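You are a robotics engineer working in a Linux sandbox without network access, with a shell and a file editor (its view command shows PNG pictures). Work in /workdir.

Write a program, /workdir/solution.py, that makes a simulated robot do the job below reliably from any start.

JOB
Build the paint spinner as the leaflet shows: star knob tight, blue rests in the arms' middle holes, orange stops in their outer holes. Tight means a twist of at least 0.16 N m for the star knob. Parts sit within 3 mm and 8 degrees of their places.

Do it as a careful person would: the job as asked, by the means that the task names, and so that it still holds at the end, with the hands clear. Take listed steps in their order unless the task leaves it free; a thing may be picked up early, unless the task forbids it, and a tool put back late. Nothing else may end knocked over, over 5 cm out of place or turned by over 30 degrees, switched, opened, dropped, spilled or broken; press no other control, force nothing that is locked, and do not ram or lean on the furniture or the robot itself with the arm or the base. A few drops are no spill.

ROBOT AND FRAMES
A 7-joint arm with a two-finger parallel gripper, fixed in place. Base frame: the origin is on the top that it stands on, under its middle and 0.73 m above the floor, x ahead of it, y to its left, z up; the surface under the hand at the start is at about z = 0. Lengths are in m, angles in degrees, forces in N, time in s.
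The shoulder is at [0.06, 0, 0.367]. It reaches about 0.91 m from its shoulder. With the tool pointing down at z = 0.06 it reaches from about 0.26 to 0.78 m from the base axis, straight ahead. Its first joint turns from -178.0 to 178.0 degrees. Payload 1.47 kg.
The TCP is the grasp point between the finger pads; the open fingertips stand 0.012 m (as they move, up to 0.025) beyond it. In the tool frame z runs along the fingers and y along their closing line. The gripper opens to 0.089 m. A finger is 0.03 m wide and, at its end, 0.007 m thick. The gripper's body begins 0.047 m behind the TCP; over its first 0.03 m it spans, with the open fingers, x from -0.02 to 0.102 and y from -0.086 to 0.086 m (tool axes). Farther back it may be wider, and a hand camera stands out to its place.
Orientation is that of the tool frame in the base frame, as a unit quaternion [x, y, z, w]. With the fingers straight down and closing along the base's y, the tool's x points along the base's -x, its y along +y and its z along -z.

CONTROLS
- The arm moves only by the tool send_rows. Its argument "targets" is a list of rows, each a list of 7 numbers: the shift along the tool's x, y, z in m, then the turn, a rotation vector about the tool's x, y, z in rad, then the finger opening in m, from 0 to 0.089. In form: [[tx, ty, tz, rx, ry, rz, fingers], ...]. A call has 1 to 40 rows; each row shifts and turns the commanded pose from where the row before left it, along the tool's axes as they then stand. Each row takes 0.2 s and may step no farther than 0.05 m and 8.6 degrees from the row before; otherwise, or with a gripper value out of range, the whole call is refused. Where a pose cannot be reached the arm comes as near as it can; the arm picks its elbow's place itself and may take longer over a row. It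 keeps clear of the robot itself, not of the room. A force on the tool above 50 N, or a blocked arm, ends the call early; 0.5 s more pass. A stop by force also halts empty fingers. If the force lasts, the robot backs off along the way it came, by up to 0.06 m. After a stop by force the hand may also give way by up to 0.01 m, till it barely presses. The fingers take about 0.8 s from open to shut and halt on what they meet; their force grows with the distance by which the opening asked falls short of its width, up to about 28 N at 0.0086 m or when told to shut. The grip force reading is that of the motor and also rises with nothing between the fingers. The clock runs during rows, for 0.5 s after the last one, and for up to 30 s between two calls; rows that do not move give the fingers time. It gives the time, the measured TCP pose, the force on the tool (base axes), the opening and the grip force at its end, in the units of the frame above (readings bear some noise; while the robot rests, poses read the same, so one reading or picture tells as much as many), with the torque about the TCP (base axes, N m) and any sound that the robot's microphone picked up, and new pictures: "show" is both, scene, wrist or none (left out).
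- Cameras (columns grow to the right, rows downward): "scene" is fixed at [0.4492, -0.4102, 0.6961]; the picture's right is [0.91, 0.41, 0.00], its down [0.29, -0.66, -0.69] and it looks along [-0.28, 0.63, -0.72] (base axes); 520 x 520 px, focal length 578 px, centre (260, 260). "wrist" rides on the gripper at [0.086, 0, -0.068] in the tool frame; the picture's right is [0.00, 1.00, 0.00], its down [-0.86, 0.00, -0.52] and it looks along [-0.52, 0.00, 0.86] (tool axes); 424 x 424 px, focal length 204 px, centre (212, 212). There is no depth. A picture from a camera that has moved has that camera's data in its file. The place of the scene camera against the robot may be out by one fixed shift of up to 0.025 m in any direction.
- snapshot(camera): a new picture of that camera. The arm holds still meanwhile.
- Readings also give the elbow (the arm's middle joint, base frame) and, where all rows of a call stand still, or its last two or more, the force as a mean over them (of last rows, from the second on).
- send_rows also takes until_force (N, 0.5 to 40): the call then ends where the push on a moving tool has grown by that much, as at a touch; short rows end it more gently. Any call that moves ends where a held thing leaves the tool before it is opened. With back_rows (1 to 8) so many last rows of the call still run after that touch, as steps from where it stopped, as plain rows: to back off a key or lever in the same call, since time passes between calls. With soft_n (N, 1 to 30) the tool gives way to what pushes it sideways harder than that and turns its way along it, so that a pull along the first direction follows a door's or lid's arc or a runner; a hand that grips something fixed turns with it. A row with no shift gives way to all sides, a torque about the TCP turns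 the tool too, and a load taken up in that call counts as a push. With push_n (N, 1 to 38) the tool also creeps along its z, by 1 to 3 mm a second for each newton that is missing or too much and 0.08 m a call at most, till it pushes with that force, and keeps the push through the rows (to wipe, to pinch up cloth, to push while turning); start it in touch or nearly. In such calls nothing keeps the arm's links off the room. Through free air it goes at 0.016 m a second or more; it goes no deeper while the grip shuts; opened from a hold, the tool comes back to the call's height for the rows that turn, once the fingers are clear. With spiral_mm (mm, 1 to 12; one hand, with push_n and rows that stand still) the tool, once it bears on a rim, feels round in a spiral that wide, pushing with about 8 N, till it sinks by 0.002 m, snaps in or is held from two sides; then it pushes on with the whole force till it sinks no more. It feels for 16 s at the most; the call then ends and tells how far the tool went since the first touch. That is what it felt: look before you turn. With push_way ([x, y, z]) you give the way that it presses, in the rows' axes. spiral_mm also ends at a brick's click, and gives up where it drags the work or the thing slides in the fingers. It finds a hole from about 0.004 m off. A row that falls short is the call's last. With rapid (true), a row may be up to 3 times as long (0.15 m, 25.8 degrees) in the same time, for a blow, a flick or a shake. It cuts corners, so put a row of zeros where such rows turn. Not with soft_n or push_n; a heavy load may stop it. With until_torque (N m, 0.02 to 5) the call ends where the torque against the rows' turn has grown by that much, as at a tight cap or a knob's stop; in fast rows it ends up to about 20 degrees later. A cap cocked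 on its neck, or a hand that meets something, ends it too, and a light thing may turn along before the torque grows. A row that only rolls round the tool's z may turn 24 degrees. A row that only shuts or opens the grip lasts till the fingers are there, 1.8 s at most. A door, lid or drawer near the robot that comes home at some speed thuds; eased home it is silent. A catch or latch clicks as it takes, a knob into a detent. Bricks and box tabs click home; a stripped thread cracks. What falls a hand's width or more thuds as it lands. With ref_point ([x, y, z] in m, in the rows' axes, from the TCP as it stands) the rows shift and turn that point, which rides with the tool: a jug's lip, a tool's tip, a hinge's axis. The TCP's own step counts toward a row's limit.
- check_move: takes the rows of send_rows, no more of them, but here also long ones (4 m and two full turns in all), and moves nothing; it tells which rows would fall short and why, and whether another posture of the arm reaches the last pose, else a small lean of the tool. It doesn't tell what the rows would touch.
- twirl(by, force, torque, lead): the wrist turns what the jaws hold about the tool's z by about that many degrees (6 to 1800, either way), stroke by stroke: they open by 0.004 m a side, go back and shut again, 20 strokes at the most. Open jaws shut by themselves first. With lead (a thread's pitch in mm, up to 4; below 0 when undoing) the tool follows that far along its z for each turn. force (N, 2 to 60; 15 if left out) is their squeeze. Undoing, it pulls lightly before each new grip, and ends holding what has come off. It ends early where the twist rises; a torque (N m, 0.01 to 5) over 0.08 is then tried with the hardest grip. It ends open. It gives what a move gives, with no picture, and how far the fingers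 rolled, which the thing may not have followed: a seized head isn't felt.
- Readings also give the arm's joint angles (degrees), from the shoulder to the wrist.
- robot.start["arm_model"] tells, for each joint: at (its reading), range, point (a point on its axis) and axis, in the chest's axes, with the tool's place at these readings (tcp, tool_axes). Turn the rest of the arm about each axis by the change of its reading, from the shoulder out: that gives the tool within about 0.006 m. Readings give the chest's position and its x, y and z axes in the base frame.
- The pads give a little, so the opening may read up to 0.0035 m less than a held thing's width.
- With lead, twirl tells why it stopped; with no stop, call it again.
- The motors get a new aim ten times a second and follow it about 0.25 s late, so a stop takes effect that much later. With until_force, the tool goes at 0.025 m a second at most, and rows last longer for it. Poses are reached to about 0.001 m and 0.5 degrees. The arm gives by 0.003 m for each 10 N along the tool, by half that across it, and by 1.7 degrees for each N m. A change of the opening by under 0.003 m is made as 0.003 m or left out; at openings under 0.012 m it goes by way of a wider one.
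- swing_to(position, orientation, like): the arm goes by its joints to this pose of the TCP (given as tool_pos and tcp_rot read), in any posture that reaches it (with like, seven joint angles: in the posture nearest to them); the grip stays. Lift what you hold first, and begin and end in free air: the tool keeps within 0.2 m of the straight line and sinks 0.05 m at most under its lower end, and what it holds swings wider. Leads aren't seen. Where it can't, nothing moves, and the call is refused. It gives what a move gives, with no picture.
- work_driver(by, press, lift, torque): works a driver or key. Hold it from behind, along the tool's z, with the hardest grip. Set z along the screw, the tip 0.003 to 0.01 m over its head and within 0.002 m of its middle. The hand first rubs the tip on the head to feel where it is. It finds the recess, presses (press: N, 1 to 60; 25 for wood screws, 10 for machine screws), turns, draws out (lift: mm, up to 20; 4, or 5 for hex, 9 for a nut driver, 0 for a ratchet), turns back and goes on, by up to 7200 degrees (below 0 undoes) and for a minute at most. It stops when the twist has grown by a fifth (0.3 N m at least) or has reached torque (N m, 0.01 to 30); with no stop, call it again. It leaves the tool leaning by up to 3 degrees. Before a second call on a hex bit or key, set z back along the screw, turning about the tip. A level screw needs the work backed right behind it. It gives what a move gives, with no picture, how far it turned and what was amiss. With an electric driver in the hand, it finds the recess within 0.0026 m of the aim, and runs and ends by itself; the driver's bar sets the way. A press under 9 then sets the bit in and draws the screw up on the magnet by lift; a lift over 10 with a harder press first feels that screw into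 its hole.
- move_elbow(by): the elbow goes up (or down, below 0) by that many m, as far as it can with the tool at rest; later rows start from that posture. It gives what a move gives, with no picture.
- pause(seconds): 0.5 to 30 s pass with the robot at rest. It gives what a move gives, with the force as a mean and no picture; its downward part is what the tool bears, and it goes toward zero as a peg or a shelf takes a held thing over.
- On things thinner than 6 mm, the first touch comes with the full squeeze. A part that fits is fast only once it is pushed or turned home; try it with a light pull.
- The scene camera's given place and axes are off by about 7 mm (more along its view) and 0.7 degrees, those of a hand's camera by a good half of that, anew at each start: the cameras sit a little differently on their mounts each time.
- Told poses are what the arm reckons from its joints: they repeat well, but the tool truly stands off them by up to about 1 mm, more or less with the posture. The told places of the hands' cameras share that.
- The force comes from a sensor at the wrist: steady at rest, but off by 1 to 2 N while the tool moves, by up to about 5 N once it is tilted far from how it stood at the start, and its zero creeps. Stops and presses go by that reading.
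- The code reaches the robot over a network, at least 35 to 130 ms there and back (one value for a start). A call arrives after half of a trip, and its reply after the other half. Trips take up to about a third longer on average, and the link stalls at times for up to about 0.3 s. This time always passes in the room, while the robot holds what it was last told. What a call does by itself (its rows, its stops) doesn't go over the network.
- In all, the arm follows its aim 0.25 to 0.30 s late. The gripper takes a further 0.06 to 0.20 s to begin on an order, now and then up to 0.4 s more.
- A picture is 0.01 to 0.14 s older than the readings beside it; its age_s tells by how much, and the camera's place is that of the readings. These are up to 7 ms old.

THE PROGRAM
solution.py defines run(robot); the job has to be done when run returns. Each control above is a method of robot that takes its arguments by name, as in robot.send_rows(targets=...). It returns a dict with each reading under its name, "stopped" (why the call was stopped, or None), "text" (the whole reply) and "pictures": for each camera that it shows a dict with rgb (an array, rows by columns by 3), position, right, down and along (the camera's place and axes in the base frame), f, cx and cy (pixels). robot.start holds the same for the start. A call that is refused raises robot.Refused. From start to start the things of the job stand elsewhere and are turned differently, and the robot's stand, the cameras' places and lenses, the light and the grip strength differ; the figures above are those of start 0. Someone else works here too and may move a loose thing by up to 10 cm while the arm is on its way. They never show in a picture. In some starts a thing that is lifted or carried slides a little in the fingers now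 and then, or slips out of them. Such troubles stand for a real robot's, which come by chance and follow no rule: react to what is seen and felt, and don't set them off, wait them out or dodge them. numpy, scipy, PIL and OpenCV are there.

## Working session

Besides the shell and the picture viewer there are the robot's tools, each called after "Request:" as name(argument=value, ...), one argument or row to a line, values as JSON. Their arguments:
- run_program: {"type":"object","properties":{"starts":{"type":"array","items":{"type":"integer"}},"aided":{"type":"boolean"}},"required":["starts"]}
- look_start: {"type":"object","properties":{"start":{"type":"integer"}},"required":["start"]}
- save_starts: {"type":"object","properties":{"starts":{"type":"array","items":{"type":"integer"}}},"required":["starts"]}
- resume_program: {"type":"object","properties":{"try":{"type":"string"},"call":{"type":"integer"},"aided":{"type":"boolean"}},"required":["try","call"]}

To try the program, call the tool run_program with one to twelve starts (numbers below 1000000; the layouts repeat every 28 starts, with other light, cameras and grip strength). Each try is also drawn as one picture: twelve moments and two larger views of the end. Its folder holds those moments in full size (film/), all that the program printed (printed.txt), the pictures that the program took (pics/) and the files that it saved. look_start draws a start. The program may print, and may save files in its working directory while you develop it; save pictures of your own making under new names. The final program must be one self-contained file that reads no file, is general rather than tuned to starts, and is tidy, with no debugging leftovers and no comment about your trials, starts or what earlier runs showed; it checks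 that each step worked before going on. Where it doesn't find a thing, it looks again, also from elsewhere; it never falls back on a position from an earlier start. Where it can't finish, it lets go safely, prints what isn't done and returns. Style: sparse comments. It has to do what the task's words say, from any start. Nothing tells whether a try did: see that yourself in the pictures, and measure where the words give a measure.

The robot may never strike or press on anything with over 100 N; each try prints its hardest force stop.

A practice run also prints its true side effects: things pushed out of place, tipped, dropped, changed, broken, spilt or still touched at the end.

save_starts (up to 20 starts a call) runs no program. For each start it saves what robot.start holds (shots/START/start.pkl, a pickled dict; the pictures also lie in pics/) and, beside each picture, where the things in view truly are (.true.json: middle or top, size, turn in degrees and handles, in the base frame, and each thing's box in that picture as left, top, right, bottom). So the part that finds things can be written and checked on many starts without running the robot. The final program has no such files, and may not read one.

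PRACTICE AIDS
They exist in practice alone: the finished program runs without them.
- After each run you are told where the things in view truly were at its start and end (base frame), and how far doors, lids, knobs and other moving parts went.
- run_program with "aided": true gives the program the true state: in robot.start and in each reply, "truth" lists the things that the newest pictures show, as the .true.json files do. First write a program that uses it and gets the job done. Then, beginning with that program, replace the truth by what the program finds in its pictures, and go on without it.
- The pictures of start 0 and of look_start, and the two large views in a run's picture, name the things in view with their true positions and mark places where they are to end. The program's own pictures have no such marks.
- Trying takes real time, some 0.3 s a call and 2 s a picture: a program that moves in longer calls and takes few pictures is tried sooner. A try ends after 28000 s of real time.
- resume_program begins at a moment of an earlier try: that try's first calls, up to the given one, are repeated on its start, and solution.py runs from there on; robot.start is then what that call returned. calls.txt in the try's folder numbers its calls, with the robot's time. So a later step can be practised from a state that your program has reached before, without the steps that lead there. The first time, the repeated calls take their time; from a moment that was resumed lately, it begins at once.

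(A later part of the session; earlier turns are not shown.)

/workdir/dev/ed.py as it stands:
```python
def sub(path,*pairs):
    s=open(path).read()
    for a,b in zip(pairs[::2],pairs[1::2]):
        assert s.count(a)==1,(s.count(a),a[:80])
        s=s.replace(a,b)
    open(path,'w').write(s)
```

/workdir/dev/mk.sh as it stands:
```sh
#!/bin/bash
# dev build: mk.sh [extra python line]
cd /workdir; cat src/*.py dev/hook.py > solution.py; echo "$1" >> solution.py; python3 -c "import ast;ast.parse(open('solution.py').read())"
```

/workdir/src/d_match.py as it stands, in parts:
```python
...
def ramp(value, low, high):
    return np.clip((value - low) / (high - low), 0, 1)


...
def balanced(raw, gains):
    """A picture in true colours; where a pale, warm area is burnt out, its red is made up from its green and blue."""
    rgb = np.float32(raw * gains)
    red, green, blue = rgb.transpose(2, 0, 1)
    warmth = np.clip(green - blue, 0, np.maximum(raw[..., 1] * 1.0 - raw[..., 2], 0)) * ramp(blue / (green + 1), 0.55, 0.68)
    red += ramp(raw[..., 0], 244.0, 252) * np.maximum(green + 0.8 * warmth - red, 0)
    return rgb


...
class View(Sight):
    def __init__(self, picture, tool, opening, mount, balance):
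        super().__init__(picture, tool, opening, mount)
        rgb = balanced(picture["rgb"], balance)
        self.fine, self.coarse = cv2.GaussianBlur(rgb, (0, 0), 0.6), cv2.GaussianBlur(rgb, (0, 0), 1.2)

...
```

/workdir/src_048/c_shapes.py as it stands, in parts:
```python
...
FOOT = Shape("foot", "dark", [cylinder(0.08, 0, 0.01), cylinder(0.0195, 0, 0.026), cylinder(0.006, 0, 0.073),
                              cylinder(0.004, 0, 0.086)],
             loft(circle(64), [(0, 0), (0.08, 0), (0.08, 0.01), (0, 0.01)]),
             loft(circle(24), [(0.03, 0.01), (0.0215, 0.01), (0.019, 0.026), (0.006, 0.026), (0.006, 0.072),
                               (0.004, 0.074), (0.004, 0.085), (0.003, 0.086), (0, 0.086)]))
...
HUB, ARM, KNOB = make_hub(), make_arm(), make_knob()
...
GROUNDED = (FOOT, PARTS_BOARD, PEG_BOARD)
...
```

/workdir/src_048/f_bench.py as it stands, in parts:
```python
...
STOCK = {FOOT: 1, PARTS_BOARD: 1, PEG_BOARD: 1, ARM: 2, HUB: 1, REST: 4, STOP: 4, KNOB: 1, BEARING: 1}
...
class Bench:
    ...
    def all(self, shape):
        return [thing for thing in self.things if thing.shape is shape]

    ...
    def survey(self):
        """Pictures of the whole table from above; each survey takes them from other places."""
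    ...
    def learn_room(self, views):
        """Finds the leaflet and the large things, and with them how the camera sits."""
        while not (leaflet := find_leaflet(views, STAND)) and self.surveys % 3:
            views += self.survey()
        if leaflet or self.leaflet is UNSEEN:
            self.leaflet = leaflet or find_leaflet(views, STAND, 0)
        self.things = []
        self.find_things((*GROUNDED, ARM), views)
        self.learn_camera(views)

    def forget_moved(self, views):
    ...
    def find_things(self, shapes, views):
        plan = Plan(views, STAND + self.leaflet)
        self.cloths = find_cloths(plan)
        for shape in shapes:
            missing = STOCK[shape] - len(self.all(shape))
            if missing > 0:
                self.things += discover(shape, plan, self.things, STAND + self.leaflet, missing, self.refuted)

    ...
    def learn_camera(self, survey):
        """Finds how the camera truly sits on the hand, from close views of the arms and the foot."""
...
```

```bash
cd /workdir && export OMP_NUM_THREADS=1 OPENBLAS_NUM_THREADS=1 && python3 - <<'E'
exec(open('dev/ed.py').read())
sub('src/f_bench.py','''        self.things = []
        self.find_things((*GROUNDED, ARM), views)
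        self.learn_camera(views)
''','''        while not self.find_large_things(views) and self.surveys % 3:
            views += self.survey()
        self.learn_camera(views)

    def find_large_things(self, views):
        self.things = []
        self.find_things((*GROUNDED, ARM), views)
        return len(self.all(FOOT)) + len(self.all(ARM)) == STOCK[FOOT] + STOCK[ARM]
''')
sub('src/d_match.py','''    warmth = np.clip(green - blue, 0, np.maximum(raw[..., 1] * 1.0 - raw[..., 2], 0)) * ramp(blue / (green + 1), 0.55, 0.68)
    red += ramp(raw[..., 0], 244.0, 252) * np.maximum(green + 0.8 * warmth - red, 0)
''','''    warmth = np.minimum(green - blue, raw[..., 1] - raw[..., 2]).clip(0) * ramp(blue / (green + 1), 0.55, 0.68)
    red += ramp(raw[..., 0], 244, 252) * np.maximum(green + 0.8 * warmth - red, 0)
''','''        rgb = balanced(picture["rgb"], balance)
''','''        rgb = balanced(np.float32(picture["rgb"]), balance)
''')
E
sed -n 76,200p src/d_match.py; grep -n "stock\|>>>" runs/048_start104/log.txt; grep -n -B3 -A3 "lower False" runs/048_start104/log.txt runs/048_start100/log.txt | cut -c1-220
```

```text
        return free


class View(Sight):
    def __init__(self, picture, tool, opening, mount, balance):
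        super().__init__(picture, tool, opening, mount)
        rgb = balanced(np.float32(picture["rgb"]), balance)
        self.fine, self.coarse = cv2.GaussianBlur(rgb, (0, 0), 0.6), cv2.GaussianBlur(rgb, (0, 0), 1.2)

    def colours(self, uv, coarse=False):
        flat = np.float32(uv).reshape(-1, 2)
        padded = np.resize(flat, (len(flat) // 512 + 1, 512, 2))
        found = cv2.remap(self.coarse if coarse else self.fine, padded, None, cv2.INTER_LINEAR,
                          borderMode=cv2.BORDER_REPLICATE)
        return found.reshape(-1, 3)[:len(flat)].reshape(uv.shape[:-1] + (3,))


def contrast(change):
    grey = change.mean(-1, keepdims=True)
    return grey[..., 0] ** 2 + 1.5 * ((change - grey) ** 2).sum(-1)


class Match:
    """The picture's edges beside a shape's edges, for several poses of the shape at once."""

    def __init__(self, shape, poses, view, blockers, reach):
        camera = view.camera
        eyes = np.einsum("hji,hj->hi", poses[:, :3, :3], camera[:3, 3] - poses[:, :3, 3])
        front = [eyes @ normal.T > (normal * shape.points).sum(1) for normal in (shape.one, shape.other)]
        h, i = np.nonzero((front[0] != front[1]) | (front[0] & shape.sharp))
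        for solid in shape.solids:
            free = ~solid.hides(shape.points[i], eyes[h], -0.0004)
            h, i = h[free], i[free]
        points = np.einsum("nij,nj->ni", poses[h, :3, :3], shape.points[i]) + poses[h, :3, 3]
        free = view.sees(points, blockers)
        h, i, points = h[free], i[free], points[free]
        outline = front[0][h, i] != front[1][h, i]

        ray = (points - camera[:3, 3]) @ camera[:3, :3]
        turn = camera[:3, :3].T @ poses[h, :3, :3]
        stretch, outward = (np.einsum("nij,nj->ni", turn, v) for v in (shape.stretch[i], shape.one[i] + shape.other[i]))
        across = np.cross(ray, stretch)
        length = norm(across[:, :2]) + 1e-12
        across *= (np.where((across * outward).sum(1) < 0, -1, 1) / length)[:, None]
        self.pose, self.points, self.uv = h, points, view.pixels(points)[0]
        self.slope = view.f / ray[:, 2:] * across @ camera[:3, :3].T
        self.weight = np.minimum(view.f * length / ray[:, 2] ** 2, 6) * np.where(outline, 1, 0.5)
        self.offset, self.support = self.scan(shape.colour, view, across[:, :2], outline, reach)

    def scan(self, colour, view, normal, outline, reach):
        step = 1 if reach <= 4 else reach / 4
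        steps = np.arange(-np.ceil(reach / step) - 2, np.ceil(reach / step) + 3) * step
        line = self.uv[:, None] + steps[:, None] * normal[:, None]
        aside = 0.8 * step * normal[:, None, ::-1] * (1, -1)
        left, right = view.colours(line + aside, step > 1.4), view.colours(line - aside, step > 1.4)
        rgb = (left + right) / 2
        change = contrast(rgb[:, 2:] - rgb[:, :-2]) - contrast(left - right)[:, 1:-1]
        edge = np.sqrt(np.maximum(change, 0))
        before, here, after = edge[:, :-2], edge[:, 1:-1], edge[:, 2:]
        offset = steps[2:-2] + step * np.clip((after - before) / (4 * here - 2 * before - 2 * after + 1e-9), -0.5, 0.5)
        faint = 0.1 * (rgb[:, 2:-2].mean(-1) + 40)
        support = here ** 2 / (here ** 2 + faint ** 2) * (here >= np.maximum(before, after))
        like = likeness(colour, rgb)
        if colour == "dark":
            like = ramp(like - like.min(1, keepdims=True), 0.03, 0.15)
        inside = (likeness("bluish", rgb) if colour == "blue" else like)[:, :-4]  # blur pales blue
        outside = like[:, 4:]
        support *= np.where(outline[:, None], (0.2 + 0.8 * inside) * (1 - 0.6 * outside * (colour != "metal")),
                            0.3 + 0.7 * np.maximum(inside, outside))
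        best = np.argmax(support * np.exp(-(offset / reach) ** 2 * 1.5), 1)[:, None]
        return np.take_along_axis(offset, best, 1)[:, 0], np.take_along_axis(support, best, 1)[:, 0]

    def trust(self, scale):
        return self.weight * self.support / (1 + (self.offset / scale) ** 2) ** 2

    def totals(self, count):
        """For each pose, the length of edge that the picture bears out and the length that should show."""
        borne = self.weight * self.support * np.exp(-(self.offset / 1.2) ** 2)
        return np.array([np.bincount(self.pose, values, count) for values in (borne, self.weight)])


def stiffness(shift, turn, frame=np.eye(4)):
    """How firmly a pose is believed, from its spreads along and about the frame's axes."""
    axes = np.kron(np.eye(2), frame[:3, :3])
    return axes @ np.diag(np.r_[np.ones(3) * shift, np.ones(3) * turn] ** -2.0) @ axes.T


def nudged(shape, poses, steps):
    middle = carry(poses, shape.middle[None])[..., 0, :]
    return pose(middle + steps[..., :3], steps[..., 3:]) @ shifted(poses, -middle)


def refine(shape, starts, views, blockers, belief, reaches):
    """Draws the poses onto the pictures' edges, searching by each reach in turn (pixels)."""
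    poses = starts
    for reach in reaches:
        middle = carry(poses, shape.middle[None])[:, 0]
        drift = np.c_[middle - carry(starts, shape.middle[None])[:, 0], turn_of(poses @ np.swapaxes(starts, 1, 2))]
        A, b = np.tile(belief, (len(starts), 1, 1)), -drift @ belief
        for view in views:
            match = Match(shape, poses, view, blockers, reach)
            J = np.c_[match.slope, np.cross(match.points - middle[match.pose], match.slope)]
            weighted = J * (match.trust(0.6 * reach) / reach ** 2)[:, None]
            np.add.at(A, match.pose, weighted[:, :, None] * J[:, None])
            np.add.at(b, match.pose, weighted * match.offset[:, None])
        poses = nudged(shape, poses, 1.2 * np.linalg.solve(A, b[..., None])[..., 0])
    return poses


def fit(shape, start, views, blockers, belief, reaches=(3, 2, 2)):
    return refine(shape, start[None], views, blockers, belief, reaches)[0]


def judge(shape, poses, views, blockers):
    """For each pose, the share of its edges that the views bear out, and a merit for choosing among poses."""
    borne, due = sum(Match(shape, poses, view, blockers, 2).totals(len(poses)) for view in views)
    sunk = np.maximum(0, -0.003 - (poses[:, 2, :3] @ shape.points.T).min(1) - poses[:, 2, 3])
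    return borne / (due + 15), borne - (0.4 + 20 * sunk) * due


def agreement(shape, T, views, blockers):
    return judge(shape, T[None], views, blockers)[0][0]


5:[32 64s] stock {} leaflet 5 cloths 3
28:>>> Trying again: the arm stopped on its way: the held thing left the tool; the commanded pose is now the measured one
33:[145 235s] stock {'blue r': 2} leaflet 5 cloths 3
94:>>> Trying again: no loose blue rest is to be seen
101:[384 735s] stock {} leaflet 5 cloths 6
167:>>> The paint spinner is built.
168:>>> END calls 580 pictures 122
runs/048_start104/log.txt-75-[294 616s]  grasp blue rest tool az 43 lean -16 side 0 grip [-27.9  -0.   26.7] pitch 75.0 w 0.0217
runs/048_start104/log.txt-76-[301 626s]  in hand 0.57 err [-0.2 -0.2 -0.1] tilt 2/1 tool az 29 lean 75 side -0 grip [-28.   -0.1  27.1] pitch 73.7 w 0.0217
runs/048_start104/log.txt-77-[301 626s]  spinner 1 True err [-0.3  0.1  0.1] tilt 0/0|err [ 0.3 -0.2 -0.2] tilt 178/0 yaw -89.2|err [ 0.3 -0.3 -0.2] tilt 1/0 yaw 0.0
runs/048_start104/log.txt:78:[310 638s]  lower False 4.3 [-0.5, 5.3, 1.7] [ 0. -0.  0.]
runs/048_start104/log.txt-79-[316 644s]  in hand 0.55 err [-0.3  0.6  0.7] tilt 2/4 tool az 30 lean 74 side 0 grip [-29.7  -0.2  25.7] pitch 75.5 w 0.0217
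runs/048_start104/log.txt-80-[316 644s]  spinner 1 True err [-0.3  0.4  0.1] tilt 0/0|err [-0.4  0.1 -0.2] tilt 178/0 yaw -89.3|err [-0.2 -0.  -0.1] tilt 1/0 yaw -0.1
runs/048_start104/log.txt-81-[320 651s]  lower True -1.2 [-0.4, 3.7, 2.4] [ 0. -0.  0.]
--
runs/048_start100/log.txt-13-[65 122s]  spinner 2 True err [-0.6 -0.4 -0.1] tilt 0/0
runs/048_start100/log.txt-14-[69 126s]  in hand 0.67 err [-1.6 -1.5 -2.4] tilt 1/1 tool az 45 lean 1 side -1 grip [-1.4  0.2 27.3] pitch 1.4 w 0.0332
runs/048_start100/log.txt-15-[69 126s]  spinner 1 True err [-0.5 -0.5  0.1] tilt 0/0
runs/048_start100/log.txt:16:[97 159s]  lower False 42.4 [-0.2, -0.4, -0.3] [ 0. -0.  0.]
runs/048_start100/log.txt-17-[103 166s]  in hand 0.65 err [-1.4 -0.9 -2.1] tilt 4/4 tool az 45 lean 1 side -1 grip [-1.5  0.1 26.7] pitch 5.1 w 0.0328
runs/048_start100/log.txt-18-[103 166s]  spinner 1 True err [-0.5 -0.6 -0.1] tilt 0/0
runs/048_start100/log.txt-19-[123 193s]  lower True -0.8 [-1.6, -3.1, 1.1] [ 0. -0.  0.]
```

```bash
cd /workdir && dev/mk.sh "STOP_AT=1500"
```

```text
(no output)
```

Request:
run_program(
  starts=[110,111,112,113,114,115,116,117,118,119,120,121],
  aided=true,
)

```text
start 110: the program ran to its end; ended at 847 s after 515 calls; force stops 0; side effects: none; picture: runs/049_start110/film.png
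truly, at the start (base frame, m): spinner foot middle [0.226, 0.184, 0.043], turned -45.0 degrees; spinner hub middle [0.093, 0.313, 0.024], turned -50.0 degrees; spinner arm middle [0.021, 0.413, 0.015], turned 40.0 degrees; spinner arm middle [0.057, 0.371, 0.015], turned 40.0 degrees; blue canvas rest middle [0.314, -0.094, 0.017], turned 99.0 degrees; blue canvas rest middle [0.331, 0.013, 0.027], turned -42.0 degrees; blue canvas rest middle [0.436, 0.001, 0.017], turned -50.0 degrees; blue canvas rest middle [0.395, 0.084, 0.027], turned -42.0 degrees; orange canvas stop middle [0.336, -0.056, 0.034], turned -42.0 degrees; orange canvas stop middle [0.368, -0.02, 0.034], turned -42.0 degrees; orange canvas stop middle [0.4, 0.015, 0.034], turned -42.0 degrees; orange canvas stop middle [0.456, 0.109, 0.008], turned 132.0 degrees; star knob middle [0.177, 0.339, 0.02], turned 132.0 degrees; red tea towel middle [0.56, -0.097, 0.019], its own corners [[0.561, -0.046, 0.001], [0.475, -0.085, 0.024], [0.479, -0.14, 0.003], [0.655, -0.185, 0.001]], 33% lying open; peg board middle [0.366, 0.014, 0.011], turned -42.0 degrees; spinner leaflet middle [0.509, 0.278, 0.133], turned -48.0 degrees
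truly, at the end (base frame, m): spinner foot middle [0.255, 0.213, 0.043], turned -44.0 degrees; spinner hub middle [0.255, 0.213, 0.052], turned -121.0 degrees; spinner arm middle [0.255, 0.213, 0.065], turned 60.0 degrees; spinner arm middle [0.255, 0.213, 0.065], turned -31.0 degrees; blue canvas rest middle [0.295, 0.282, 0.077], turned 130.0 degrees; blue canvas rest middle [0.186, 0.254, 0.077], turned 119.0 degrees; blue canvas rest middle [0.323, 0.173, 0.077], turned 145.0 degrees; blue canvas rest middle [0.214, 0.144, 0.077], turned -4.0 degrees; orange canvas stop middle [0.349, 0.157, 0.084], turned -75.0 degrees; orange canvas stop middle [0.31, 0.308, 0.084], turned 15.0 degrees; orange canvas stop middle [0.16, 0.27, 0.084], turned 101.0 degrees; orange canvas stop middle [0.199, 0.118, 0.084], turned -85.0 degrees; star knob middle [0.255, 0.213, 0.085], turned 98.0 degrees; peg board middle [0.366, 0.014, 0.011], turned -42.0 degrees; spinner leaflet middle [0.509, 0.278, 0.133], turned -48.0 degrees; spinner parts board middle [0.065, 0.362, 0.004], turned -50.0 degrees
The paint spinner is built.
END calls 515 pictures 96

start 111: the program ran to its end; ended at 923 s after 527 calls; force stops 0; side effects: none; picture: runs/049_start111/film.png
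truly, at the start (base frame, m): spinner foot middle [0.226, 0.184, 0.043], turned -45.0 degrees; thrust bearing middle [0.033, 0.248, 0.013], turned -47.0 degrees; spinner hub middle [0.116, 0.289, 0.024], turned 128.0 degrees; spinner arm middle [0.028, 0.426, 0.015], turned 48.0 degrees; spinner arm middle [0.051, 0.36, 0.015], turned 43.0 degrees; blue canvas rest middle [0.241, -0.025, 0.017], turned -110.0 degrees; blue canvas rest middle [0.394, -0.047, 0.017], turned 131.0 degrees; blue canvas rest middle [0.363, 0.052, 0.027], turned -45.0 degrees; blue canvas rest middle [0.399, 0.147, 0.017], turned 111.0 degrees; orange canvas stop middle [0.331, -0.051, 0.034], turned -45.0 degrees; orange canvas stop middle [0.365, -0.017, 0.034], turned -45.0 degrees; orange canvas stop middle [0.399, 0.017, 0.034], turned -45.0 degrees; orange canvas stop middle [0.433, 0.051, 0.034], turned -45.0 degrees; star knob middle [0.183, 0.396, 0.02], turned 86.0 degrees; peg board middle [0.364, 0.018, 0.011], turned -45.0 degrees; spinner leaflet middle [0.383, 0.457, 0.133], turned -44.0 degrees
truly, at the end (base frame, m): spinner foot middle [0.236, 0.224, 0.043], turned -46.0 degrees; spinner hub middle [0.236, 0.223, 0.052], turned 64.0 degrees; spinner arm middle [0.236, 0.223, 0.065], turned 63.0 degrees; spinner arm middle [0.235, 0.224, 0.065], turned -27.0 degrees; blue canvas rest middle [0.2, 0.152, 0.077], turned -4.0 degrees; blue canvas rest middle [0.271, 0.295, 0.077], turned -113.0 degrees; blue canvas rest middle [0.307, 0.188, 0.077], turned -67.0 degrees; blue canvas rest middle [0.164, 0.259, 0.077], turned 56.0 degrees; orange canvas stop middle [0.285, 0.322, 0.084], turned 27.0 degrees; orange canvas stop middle [0.333, 0.174, 0.084], turned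 -65.0 degrees; orange canvas stop middle [0.137, 0.273, 0.084], turned 100.0 degrees; orange canvas stop middle [0.187, 0.125, 0.084], turned 6.0 degrees; star knob middle [0.236, 0.224, 0.085], turned 62.0 degrees; peg board middle [0.364, 0.018, 0.011], turned -45.0 degrees; spinner leaflet middle [0.383, 0.457, 0.133], turned -44.0 degrees; spinner parts board middle [0.059, 0.352, 0.004], turned -47.0 degrees
Trying again: the blue rest is not where it was
The paint spinner is built.
END calls 527 pictures 111

start 112: the program ran to its end; ended at 827 s after 476 calls; force stops 0; side effects: none; picture: runs/049_start112/film.png
truly, at the start (base frame, m): spinner foot middle [0.226, 0.184, 0.043], turned -45.0 degrees; thrust bearing middle [0.057, 0.261, 0.013], turned -34.0 degrees; spinner hub middle [0.124, 0.365, 0.024], turned 102.0 degrees; spinner arm middle [0.004, 0.406, 0.015], turned 56.0 degrees; spinner arm middle [0.05, 0.375, 0.015], turned 56.0 degrees; blue canvas rest middle [0.354, -0.089, 0.017], turned 137.0 degrees; blue canvas rest middle [0.33, 0.018, 0.027], turned -45.0 degrees; blue canvas rest middle [0.363, 0.052, 0.027], turned -45.0 degrees; blue canvas rest middle [0.482, 0.064, 0.017], turned -53.0 degrees; orange canvas stop middle [0.331, -0.051, 0.034], turned -45.0 degrees; orange canvas stop middle [0.365, -0.017, 0.034], turned -45.0 degrees; orange canvas stop middle [0.399, 0.017, 0.034], turned -45.0 degrees; orange canvas stop middle [0.445, 0.091, 0.024], turned -88.0 degrees; star knob middle [0.229, 0.385, 0.012], turned 83.0 degrees; spinner leaflet middle [0.433, 0.4, 0.133], turned -44.0 degrees; spinner parts board middle [0.06, 0.368, 0.004], turned -34.0 degrees
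truly, at the end (base frame, m): spinner foot middle [0.258, 0.215, 0.043], turned -45.0 degrees; spinner hub middle [0.257, 0.215, 0.052], turned 60.0 degrees; spinner arm middle [0.258, 0.215, 0.065], turned 60.0 degrees; spinner arm middle [0.258, 0.215, 0.065], turned -29.0 degrees; blue canvas rest middle [0.297, 0.284, 0.077], turned -132.0 degrees; blue canvas rest middle [0.189, 0.254, 0.077], turned 111.0 degrees; blue canvas rest middle [0.218, 0.145, 0.077], turned 26.0 degrees; blue canvas rest middle [0.327, 0.175, 0.077], turned -77.0 degrees; orange canvas stop middle [0.312, 0.31, 0.084], turned 10.0 degrees; orange canvas stop middle [0.354, 0.161, 0.084], turned -73.0 degrees; orange canvas stop middle [0.162, 0.269, 0.084], turned 104.0 degrees; orange canvas stop middle [0.203, 0.119, 0.084], turned -75.0 degrees; star knob middle [0.258, 0.215, 0.085], turned 37.0 degrees; spinner leaflet middle [0.433, 0.4, 0.133], turned -44.0 degrees; spinner parts board middle [0.06, 0.368, 0.004], turned -34.0 degrees; peg board middle [0.364, 0.018, 0.011], turned -45.0 degrees
The paint spinner is built.
END calls 476 pictures 94

start 113: the program ran to its end; ended at 818 s after 497 calls; force stops 0; side effects: none; picture: runs/049_start113/film.png
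truly, at the start (base frame, m): spinner foot middle [0.226, 0.184, 0.043], turned -45.0 degrees; thrust bearing middle [0.029, 0.265, 0.013], turned -41.0 degrees; spinner hub middle [0.079, 0.328, 0.024], turned -41.0 degrees; spinner arm middle [-0.008, 0.416, 0.015], turned 49.0 degrees; spinner arm middle [0.035, 0.379, 0.015], turned 49.0 degrees; blue canvas rest middle [0.303, -0.011, 0.027], turned -44.0 degrees; blue canvas rest middle [0.336, 0.023, 0.027], turned -44.0 degrees; blue canvas rest middle [0.37, 0.058, 0.027], turned -44.0 degrees; blue canvas rest middle [0.383, 0.126, 0.017], turned -47.0 degrees; orange canvas stop middle [0.339, -0.046, 0.034], turned -44.0 degrees; orange canvas stop middle [0.372, -0.012, 0.034], turned -44.0 degrees; orange canvas stop middle [0.406, 0.023, 0.034], turned -44.0 degrees; orange canvas stop middle [0.439, 0.057, 0.034], turned -44.0 degrees; star knob middle [0.162, 0.409, 0.02], turned 4.0 degrees; spinner leaflet middle [0.466, 0.337, 0.133], turned -42.0 degrees; spinner parts board middle [0.044, 0.371, 0.004], turned -41.0 degrees
truly, at the end (base frame, m): spinner foot middle [0.247, 0.222, 0.043], turned -46.0 degrees; spinner hub middle [0.247, 0.221, 0.052], turned -110.0 degrees; spinner arm middle [0.247, 0.221, 0.065], turned 70.0 degrees; spinner arm middle [0.248, 0.221, 0.065], turned -19.0 degrees; blue canvas rest middle [0.274, 0.296, 0.077], turned 27.0 degrees; blue canvas rest middle [0.323, 0.195, 0.077], turned -51.0 degrees; blue canvas rest middle [0.172, 0.248, 0.077], turned 119.0 degrees; blue canvas rest middle [0.22, 0.146, 0.077], turned 57.0 degrees; orange canvas stop middle [0.284, 0.324, 0.084], turned 21.0 degrees; orange canvas stop middle [0.351, 0.185, 0.084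], turned -61.0 degrees; orange canvas stop middle [0.144, 0.258, 0.084], turned 113.0 degrees; orange canvas stop middle [0.211, 0.118, 0.084], turned 18.0 degrees; star knob middle [0.247, 0.222, 0.085], turned -25.0 degrees; peg board middle [0.371, 0.023, 0.011], turned -44.0 degrees; spinner parts board middle [0.044, 0.371, 0.004], turned -41.0 degrees; spinner leaflet middle [0.466, 0.337, 0.133], turned -42.0 degrees
The paint spinner is built.
END calls 497 pictures 94

start 114: the program ran to its end; ended at 921 s after 487 calls; force stops 0; side effects: none; picture: runs/049_start114/film.png
truly, at the start (base frame, m): spinner foot middle [0.226, 0.184, 0.043], turned -45.0 degrees; thrust bearing middle [0.023, 0.27, 0.013], turned -55.0 degrees; spinner hub middle [0.111, 0.316, 0.024], turned -22.0 degrees; spinner arm middle [0.024, 0.425, 0.015], turned 35.0 degrees; spinner arm middle [0.056, 0.379, 0.015], turned 35.0 degrees; blue canvas rest middle [0.252, -0.025, 0.017], turned 80.0 degrees; blue canvas rest middle [0.33, 0.018, 0.027], turned -45.0 degrees; blue canvas rest middle [0.363, 0.052, 0.027], turned -45.0 degrees; blue canvas rest middle [0.361, 0.108, 0.017], turned 159.0 degrees; orange canvas stop middle [0.331, -0.051, 0.034], turned -45.0 degrees; orange canvas stop middle [0.365, -0.017, 0.034], turned -45.0 degrees; orange canvas stop middle [0.399, 0.017, 0.034], turned -45.0 degrees; orange canvas stop middle [0.457, 0.11, 0.008], turned 135.0 degrees; star knob middle [0.216, 0.376, 0.02], turned -70.0 degrees; peg board middle [0.364, 0.018, 0.011], turned -45.0 degrees; red tea towel middle [0.56, -0.097, 0.019], its own corners [[0.561, -0.046, 0.001], [0.475, -0.085, 0.024], [0.479, -0.14, 0.003], [0.655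, -0.185, 0.001]], 33% lying open
truly, at the end (base frame, m): spinner foot middle [0.248, 0.22, 0.043], turned -45.0 degrees; spinner hub middle [0.248, 0.221, 0.052], turned -25.0 degrees; spinner arm middle [0.248, 0.22, 0.065], turned 65.0 degrees; spinner arm middle [0.248, 0.221, 0.065], turned -25.0 degrees; blue canvas rest middle [0.215, 0.148, 0.077], turned 118.0 degrees; blue canvas rest middle [0.282, 0.293, 0.077], turned 28.0 degrees; blue canvas rest middle [0.32, 0.187, 0.077], turned -61.0 degrees; blue canvas rest middle [0.176, 0.254, 0.077], turned -10.0 degrees; orange canvas stop middle [0.294, 0.32, 0.084], turned 19.0 degrees; orange canvas stop middle [0.148, 0.267, 0.084], turned 110.0 degrees; orange canvas stop middle [0.202, 0.12, 0.084], turned 24.0 degrees; orange canvas stop middle [0.347, 0.174, 0.084], turned 54.0 degrees; star knob middle [0.248, 0.22, 0.085], turned 107.0 degrees; spinner leaflet middle [0.385, 0.43, 0.133], turned -46.0 degrees; spinner parts board middle [0.063, 0.369, 0.004], turned -55.0 degrees; peg board middle [0.364, 0.018, 0.011], turned -45.0 degrees
The paint spinner is built.
END calls 487 pictures 98

start 115: the program ran to its end; ended at 1001 s after 588 calls; force stops 0; side effects: none; picture: runs/049_start115/film.png
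truly, at the start (base frame, m): spinner foot middle [0.29, -0.43, 0.043], turned -90.0 degrees; thrust bearing middle [0.217, -0.221, 0.013], turned -94.0 degrees; spinner hub middle [0.297, -0.224, 0.024], turned -94.0 degrees; spinner arm middle [0.316, -0.102, 0.015], turned -4.0 degrees; spinner arm middle [0.312, -0.158, 0.015], turned -4.0 degrees; blue canvas rest middle [0.087, -0.602, 0.011], turned 84.0 degrees; blue canvas rest middle [0.25, -0.609, 0.027], turned -97.0 degrees; blue canvas rest middle [0.298, -0.615, 0.027], turned -97.0 degrees; blue canvas rest middle [0.346, -0.621, 0.027], turned -97.0 degrees; orange canvas stop middle [0.196, -0.653, 0.034], turned -97.0 degrees; orange canvas stop middle [0.244, -0.659, 0.034], turned -97.0 degrees; orange canvas stop middle [0.292, -0.665, 0.034], turned -97.0 degrees; orange canvas stop middle [0.408, -0.615, 0.008], turned -92.0 degrees; star knob middle [0.404, -0.268, 0.02], turned 59.0 degrees; peg board middle [0.271, -0.637, 0.011], turned -97.0 degrees
truly, at the end (base frame, m): spinner foot middle [0.29, -0.43, 0.043], turned -90.0 degrees; spinner hub middle [0.29, -0.43, 0.052], turned -94.0 degrees; spinner arm middle [0.29, -0.43, 0.065], turned -94.0 degrees; spinner arm middle [0.29, -0.43, 0.065], turned -4.0 degrees; blue canvas rest middle [0.284, -0.51, 0.077], turned -178.0 degrees; blue canvas rest middle [0.21, -0.425, 0.077], turned -22.0 degrees; blue canvas rest middle [0.369, -0.436, 0.077], turned -29.0 degrees; blue canvas rest middle [0.295, -0.351, 0.077], turned -123.0 degrees; orange canvas stop middle [0.282, -0.54, 0.084], turned -132.0 degrees; orange canvas stop middle [0.399, -0.437, 0.084], turned -32.0 degrees; orange canvas stop middle [0.297, -0.32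, 0.084], turned -136.0 degrees; orange canvas stop middle [0.18, -0.422, 0.084], turned 127.0 degrees; star knob middle [0.29, -0.43, 0.085], turned 33.0 degrees; spinner parts board middle [0.311, -0.17, 0.004], turned -94.0 degrees; peg board middle [0.271, -0.637, 0.011], turned -97.0 degrees; spinner leaflet middle [0.581, -0.348, 0.133], turned -87.0 degrees
Trying again: the fingers missed the orange stop
Trying again: the orange stop is not where it was
Trying again: no loose orange stop is to be seen
The paint spinner is built.
END calls 588 pictures 124

start 116: the program ran to its end; ended at 1387 s after 887 calls; force stops 0; side effects: none; picture: runs/049_start116/film.png
truly, at the start (base frame, m): spinner foot middle [0.226, 0.184, 0.043], turned -45.0 degrees; thrust bearing middle [0.045, 0.26, 0.013], turned -45.0 degrees; spinner hub middle [0.129, 0.335, 0.024], turned 7.0 degrees; spinner arm middle [0.019, 0.412, 0.015], turned 45.0 degrees; spinner arm middle [0.059, 0.373, 0.015], turned 45.0 degrees; blue canvas rest middle [0.339, -0.098, 0.017], turned 175.0 degrees; blue canvas rest middle [0.387, -0.05, 0.017], turned 50.0 degrees; blue canvas rest middle [0.462, 0.029, 0.012], turned -126.0 degrees; blue canvas rest middle [0.397, 0.086, 0.027], turned -45.0 degrees; orange canvas stop middle [0.331, -0.051, 0.034], turned -45.0 degrees; orange canvas stop middle [0.365, -0.017, 0.034], turned -45.0 degrees; orange canvas stop middle [0.399, 0.017, 0.034], turned -45.0 degrees; orange canvas stop middle [0.417, 0.117, 0.024], turned -60.0 degrees; star knob middle [0.195, 0.399, 0.02], turned -170.0 degrees; spinner leaflet middle [0.46, 0.377, 0.133], turned -46.0 degrees; peg board middle [0.364, 0.018, 0.011],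 turned -45.0 degrees
truly, at the end (base frame, m): spinner foot middle [0.309, 0.2, 0.043], turned -43.0 degrees; spinner hub middle [0.31, 0.2, 0.052], turned -11.0 degrees; spinner arm middle [0.31, 0.2, 0.065], turned -101.0 degrees; spinner arm middle [0.31, 0.2, 0.065], turned 168.0 degrees; blue canvas rest middle [0.294, 0.122, 0.077], turned -52.0 degrees; blue canvas rest middle [0.326, 0.278, 0.077], turned 177.0 degrees; blue canvas rest middle [0.388, 0.184, 0.077], turned -15.0 degrees; blue canvas rest middle [0.232, 0.217, 0.077], turned -77.0 degrees; orange canvas stop middle [0.331, 0.309, 0.084], turned 39.0 degrees; orange canvas stop middle [0.417, 0.178, 0.084], turned -56.0 degrees; orange canvas stop middle [0.288, 0.093, 0.084], turned 26.0 degrees; orange canvas stop middle [0.202, 0.222, 0.084], turned -126.0 degrees; star knob middle [0.309, 0.2, 0.085], turned 171.0 degrees; spinner leaflet middle [0.46, 0.377, 0.133], turned -46.0 degrees; peg board middle [0.364, 0.018, 0.011], turned -45.0 degrees; spinner parts board middle [0.067, 0.364, 0.004], turned -45.0 degrees
Trying again: the fingers missed the foot
Trying again: no way to bring the arm to its seat
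The paint spinner is built.
END calls 887 pictures 165

start 117: the program ran to its end; ended at 822 s after 502 calls; force stops 0; side effects: none; picture: runs/049_start117/film.png
truly, at the start (base frame, m): spinner foot middle [0.226, 0.184, 0.043], turned -45.0 degrees; spinner hub middle [0.124, 0.343, 0.024], turned 99.0 degrees; spinner arm middle [0.025, 0.424, 0.015], turned 32.0 degrees; spinner arm middle [0.055, 0.377, 0.015], turned 32.0 degrees; blue canvas rest middle [0.262, 0.007, 0.017], turned 179.0 degrees; blue canvas rest middle [0.33, 0.018, 0.027], turned -45.0 degrees; blue canvas rest middle [0.363, 0.052, 0.027], turned -45.0 degrees; blue canvas rest middle [0.375, 0.125, 0.017], turned -142.0 degrees; orange canvas stop middle [0.331, -0.051, 0.034], turned -45.0 degrees; orange canvas stop middle [0.365, -0.017, 0.034], turned -45.0 degrees; orange canvas stop middle [0.399, 0.017, 0.034], turned -45.0 degrees; orange canvas stop middle [0.431, 0.109, 0.024], turned -68.0 degrees; star knob middle [0.223, 0.37, 0.02], turned 27.0 degrees; peg board middle [0.364, 0.018, 0.011], turned -45.0 degrees; red tea towel middle [0.56, -0.097, 0.019], its own corners [[0.561, -0.046, 0.001], [0.475, -0.085, 0.024], [0.479, -0.14, 0.003], [0.655, -0.185, 0.001]], 33% lying open; spinner leaflet middle [0.457, 0.367, 0.133], turned -45.0 degrees
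truly, at the end (base frame, m): spinner foot middle [0.247, 0.221, 0.043], turned -45.0 degrees; spinner hub middle [0.247, 0.221, 0.052], turned 71.0 degrees; spinner arm middle [0.248, 0.221, 0.065], turned -19.0 degrees; spinner arm middle [0.247, 0.221, 0.065], turned 71.0 degrees; blue canvas rest middle [0.221, 0.146, 0.077], turned -51.0 degrees; blue canvas rest middle [0.273, 0.297, 0.077], turned 29.0 degrees; blue canvas rest middle [0.323, 0.195, 0.077], turned -50.0 degrees; blue canvas rest middle [0.172, 0.248, 0.077], turned -135.0 degrees; orange canvas stop middle [0.283, 0.325, 0.084], turned 34.0 degrees; orange canvas stop middle [0.351, 0.185, 0.084], turned -61.0 degrees; orange canvas stop middle [0.144, 0.257, 0.084], turned 119.0 degrees; orange canvas stop middle [0.212, 0.117, 0.084], turned -9.0 degrees; star knob middle [0.247, 0.221, 0.085], turned -22.0 degrees; peg board middle [0.364, 0.018, 0.011], turned -45.0 degrees; spinner leaflet middle [0.457, 0.367, 0.133], turned -45.0 degrees; spinner parts board middle [0.061, 0.366, 0.004], turned -58.0 degrees
The paint spinner is built.
END calls 502 pictures 94

start 118: the program ran to its end; ended at 851 s after 528 calls; force stops 0; side effects: none; picture: runs/049_start118/film.png
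truly, at the start (base frame, m): spinner foot middle [0.226, 0.184, 0.043], turned -45.0 degrees; thrust bearing middle [0.021, 0.264, 0.013], turned -57.0 degrees; spinner hub middle [0.099, 0.316, 0.024], turned -3.0 degrees; spinner arm middle [0.054, 0.467, 0.015], turned 40.0 degrees; spinner arm middle [0.059, 0.372, 0.015], turned 33.0 degrees; blue canvas rest middle [0.338, -0.099, 0.017], turned -163.0 degrees; blue canvas rest middle [0.33, 0.018, 0.027], turned -45.0 degrees; blue canvas rest middle [0.363, 0.052, 0.027], turned -45.0 degrees; blue canvas rest middle [0.47, 0.027, 0.017], turned -42.0 degrees; orange canvas stop middle [0.331, -0.051, 0.034], turned -45.0 degrees; orange canvas stop middle [0.365, -0.017, 0.034], turned -45.0 degrees; orange canvas stop middle [0.399, 0.017, 0.034], turned -45.0 degrees; orange canvas stop middle [0.451, 0.074, 0.032], turned 124.0 degrees; star knob middle [0.204, 0.35, 0.02], turned -74.0 degrees; red tea towel middle [0.56, -0.097, 0.019], its own corners [[0.561, -0.046, 0.001], [0.475, -0.085, 0.024], [0.479, -0.14, 0.003], [0.655, -0.185, 0.001]], 33% lying open; peg board middle [0.364, 0.018, 0.011], turned -45.0 degrees
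truly, at the end (base frame, m): spinner foot middle [0.255, 0.213, 0.043], turned -45.0 degrees; spinner hub middle [0.255, 0.213, 0.052], turned -30.0 degrees; spinner arm middle [0.254, 0.213, 0.065], turned -30.0 degrees; spinner arm middle [0.255, 0.213, 0.065], turned 60.0 degrees; blue canvas rest middle [0.294, 0.282, 0.077], turned -45.0 degrees; blue canvas rest middle [0.215, 0.143, 0.077], turned 104.0 degrees; blue canvas rest middle [0.185, 0.253, 0.077], turned 105.0 degrees; blue canvas rest middle [0.324, 0.173, 0.077], turned 162.0 degrees; orange canvas stop middle [0.309, 0.308, 0.084], turned 15.0 degrees; orange canvas stop middle [0.35, 0.158, 0.084], turned -67.0 degrees; orange canvas stop middle [0.159, 0.268, 0.084], turned 100.0 degrees; orange canvas stop middle [0.2, 0.117, 0.084], turned 180.0 degrees; star knob middle [0.255, 0.213, 0.085], turned -83.0 degrees; spinner leaflet middle [0.398, 0.433, 0.133], turned -46.0 degrees; spinner parts board middle [0.065, 0.362, 0.004], turned -57.0 degrees; peg board middle [0.364, 0.018, 0.011], turned -45.0 degrees
Trying again: the arm stopped on its way: the held thing left the tool; the commanded pose is now the measured one
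The paint spinner is built.
END calls 528 pictures 108

start 119: the program ran to its end; ended at 872 s after 490 calls; force stops 0; side effects: none; picture: runs/049_start119/film.png
truly, at the start (base frame, m): spinner foot middle [0.29, 0.02, 0.043], turned -90.0 degrees; thrust bearing middle [0.215, 0.202, 0.013], turned -90.0 degrees; spinner hub middle [0.295, 0.205, 0.024], turned -90.0 degrees; spinner arm middle [0.305, 0.328, 0.015], turned 0.0 degrees; spinner arm middle [0.305, 0.272, 0.015], turned 0.0 degrees; blue canvas rest middle [0.156, -0.178, 0.011], turned 70.0 degrees; blue canvas rest middle [0.244, -0.17, 0.027], turned -89.0 degrees; blue canvas rest middle [0.292, -0.169, 0.027], turned -89.0 degrees; blue canvas rest middle [0.351, -0.14, 0.025], turned 48.0 degrees; orange canvas stop middle [0.197, -0.221, 0.034], turned -89.0 degrees; orange canvas stop middle [0.245, -0.22, 0.034], turned -89.0 degrees; orange canvas stop middle [0.293, -0.219, 0.034], turned -89.0 degrees; orange canvas stop middle [0.341, -0.218, 0.034], turned -89.0 degrees; star knob middle [0.443, 0.193, 0.02], turned -111.0 degrees; peg board middle [0.268, -0.195, 0.011], turned -89.0 degrees; red tea towel middle [0.327, -0.415, 0.019], its own corners [[0.364, -0.379, 0.001], [0.276, -0.346, 0.024], [0.24, -0.387, 0.003], [0.332, -0.544, 0.001]], 33% lying open
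truly, at the end (base frame, m): spinner foot middle [0.289, 0.02, 0.043], turned -91.0 degrees; spinner hub middle [0.289, 0.02, 0.052], turned -130.0 degrees; spinner arm middle [0.289, 0.02, 0.065], turned 140.0 degrees; spinner arm middle [0.289, 0.019, 0.065], turned -130.0 degrees; blue canvas rest middle [0.34, 0.08, 0.077], turned -92.0 degrees; blue canvas rest middle [0.35, -0.032, 0.077], turned -81.0 degrees; blue canvas rest middle [0.228, 0.072, 0.077], turned -36.0 degrees; blue canvas rest middle [0.238, -0.042, 0.077], turned 28.0 degrees; orange canvas stop middle [0.373, -0.051, 0.084], turned -82.0 degrees; orange canvas stop middle [0.36, 0.104, 0.084], turned 5.0 degrees; orange canvas stop middle [0.205, 0.091, 0.084], turned -3.0 degrees; orange canvas stop middle [0.218, -0.065, 0.084], turned -94.0 degrees; star knob middle [0.289, 0.02, 0.085], turned -132.0 degrees; spinner leaflet middle [0.609, -0.008, 0.133], turned -89.0 degrees; peg board middle [0.268, -0.195, 0.011], turned -89.0 degrees; spinner parts board middle [0.305, 0.26, 0.004], turned -90.0 degrees
The paint spinner is built.
END calls 490 pictures 96

start 120: the program ran to its end; ended at 809 s after 483 calls; force stops 0; side effects: none; picture: runs/049_start120/film.png
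truly, at the start (base frame, m): spinner foot middle [0.226, 0.184, 0.043], turned -45.0 degrees; spinner hub middle [0.138, 0.305, 0.024], turned 164.0 degrees; spinner arm middle [0.019, 0.412, 0.015], turned 45.0 degrees; spinner arm middle [0.059, 0.373, 0.015], turned 45.0 degrees; blue canvas rest middle [0.272, 0.006, 0.025], turned -69.0 degrees; blue canvas rest middle [0.333, 0.023, 0.027], turned -47.0 degrees; blue canvas rest middle [0.367, 0.056, 0.027], turned -47.0 degrees; blue canvas rest middle [0.402, 0.089, 0.027], turned -47.0 degrees; orange canvas stop middle [0.332, -0.046, 0.034], turned -47.0 degrees; orange canvas stop middle [0.367, -0.013, 0.034], turned -47.0 degrees; orange canvas stop middle [0.402, 0.02, 0.034], turned -47.0 degrees; orange canvas stop middle [0.449, 0.112, 0.011], turned 128.0 degrees; star knob middle [0.185, 0.434, 0.02], turned -55.0 degrees; red tea towel middle [0.56, -0.097, 0.019], its own corners [[0.561, -0.046, 0.001], [0.475, -0.085, 0.024], [0.479, -0.14, 0.003], [0.655, -0.185, 0.001]], 33% lying open; peg board middle [0.367, 0.021, 0.011], turned -47.0 degrees; spinner leaflet middle [0.492, 0.295, 0.133], turned -52.0 degrees
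truly, at the end (base frame, m): spinner foot middle [0.255, 0.211, 0.043], turned -45.0 degrees; spinner hub middle [0.255, 0.211, 0.052], turned 150.0 degrees; spinner arm middle [0.256, 0.212, 0.065], turned 59.0 degrees; spinner arm middle [0.256, 0.211, 0.065], turned -30.0 degrees; blue canvas rest middle [0.296, 0.281, 0.077], turned 25.0 degrees; blue canvas rest middle [0.325, 0.172, 0.077], turned -66.0 degrees; blue canvas rest middle [0.187, 0.251, 0.077], turned 119.0 degrees; blue canvas rest middle [0.215, 0.143, 0.077], turned 9.0 degrees; orange canvas stop middle [0.311, 0.306, 0.084], turned 19.0 degrees; orange canvas stop middle [0.16, 0.267, 0.084], turned 104.0 degrees; orange canvas stop middle [0.2, 0.117, 0.084], turned 17.0 degrees; orange canvas stop middle [0.351, 0.157, 0.084], turned 18.0 degrees; star knob middle [0.255, 0.211, 0.085], turned -89.0 degrees; spinner parts board middle [0.067, 0.364, 0.004], turned -45.0 degrees; spinner leaflet middle [0.492, 0.295, 0.133], turned -52.0 degrees; peg board middle [0.367, 0.021, 0.011], turned -47.0 degrees
The paint spinner is built.
END calls 483 pictures 95

start 121: the program ran to its end; ended at 1193 s after 707 calls; force stops 0; side effects: none; picture: runs/049_start121/film.png
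truly, at the start (base frame, m): spinner foot middle [0.226, 0.184, 0.043], turned -45.0 degrees; thrust bearing middle [0.136, 0.351, 0.013], turned 7.0 degrees; spinner hub middle [0.093, 0.303, 0.024], turned -43.0 degrees; spinner arm middle [0.004, 0.436, 0.014], turned -129.0 degrees; spinner arm middle [0.051, 0.356, 0.015], turned 47.0 degrees; blue canvas rest middle [0.278, -0.059, 0.017], turned 1.0 degrees; blue canvas rest middle [0.325, 0.025, 0.027], turned -49.0 degrees; blue canvas rest middle [0.361, 0.057, 0.027], turned -49.0 degrees; blue canvas rest middle [0.397, 0.088, 0.027], turned -49.0 degrees; orange canvas stop middle [0.321, -0.044, 0.034], turned -49.0 degrees; orange canvas stop middle [0.357, -0.012, 0.034], turned -49.0 degrees; orange canvas stop middle [0.394, 0.019, 0.034], turned -49.0 degrees; orange canvas stop middle [0.44, 0.078, 0.032], turned -129.0 degrees; star knob middle [0.184, 0.398, 0.02], turned -133.0 degrees; spinner leaflet middle [0.408, 0.409, 0.133], turned -52.0 degrees; spinner parts board middle [0.06, 0.348, 0.004], turned -43.0 degrees
truly, at the end (base frame, m): spinner foot middle [0.241, 0.273, 0.043], turned -45.0 degrees; spinner hub middle [0.242, 0.273, 0.052], turned -99.0 degrees; spinner arm middle [0.242, 0.273, 0.065], turned -98.0 degrees; spinner arm middle [0.242, 0.273, 0.065], turned -9.0 degrees; blue canvas rest middle [0.253, 0.352, 0.077], turned 55.0 degrees; blue canvas rest middle [0.321, 0.261, 0.077], turned -44.0 degrees; blue canvas rest middle [0.163, 0.285, 0.077], turned 138.0 degrees; blue canvas rest middle [0.23, 0.194, 0.077], turned 36.0 degrees; orange canvas stop middle [0.257, 0.382, 0.084], turned 43.0 degrees; orange canvas stop middle [0.227, 0.164, 0.096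], turned 66.0 degrees; orange canvas stop middle [0.35, 0.256, 0.084], turned -60.0 degrees; orange canvas stop middle [0.133, 0.29, 0.084], turned 34.0 degrees; star knob middle [0.241, 0.273, 0.085], turned -157.0 degrees; spinner parts board middle [0.06, 0.348, 0.004], turned -43.0 degrees; spinner leaflet middle [0.408, 0.409, 0.133], turned -52.0 degrees; peg board middle [0.359, 0.022, 0.011], turned -49.0 degrees
Trying again: the arm stopped on its way: stopped in row 2: the held thing left the tool; the commanded pose is now the measured one
Trying again: the arm stopped on its way: the held thing left the tool; the commanded pose is now the measured one
Trying again: no way to take the orange stop
The paint spinner is built.
END calls 707 pictures 139
```

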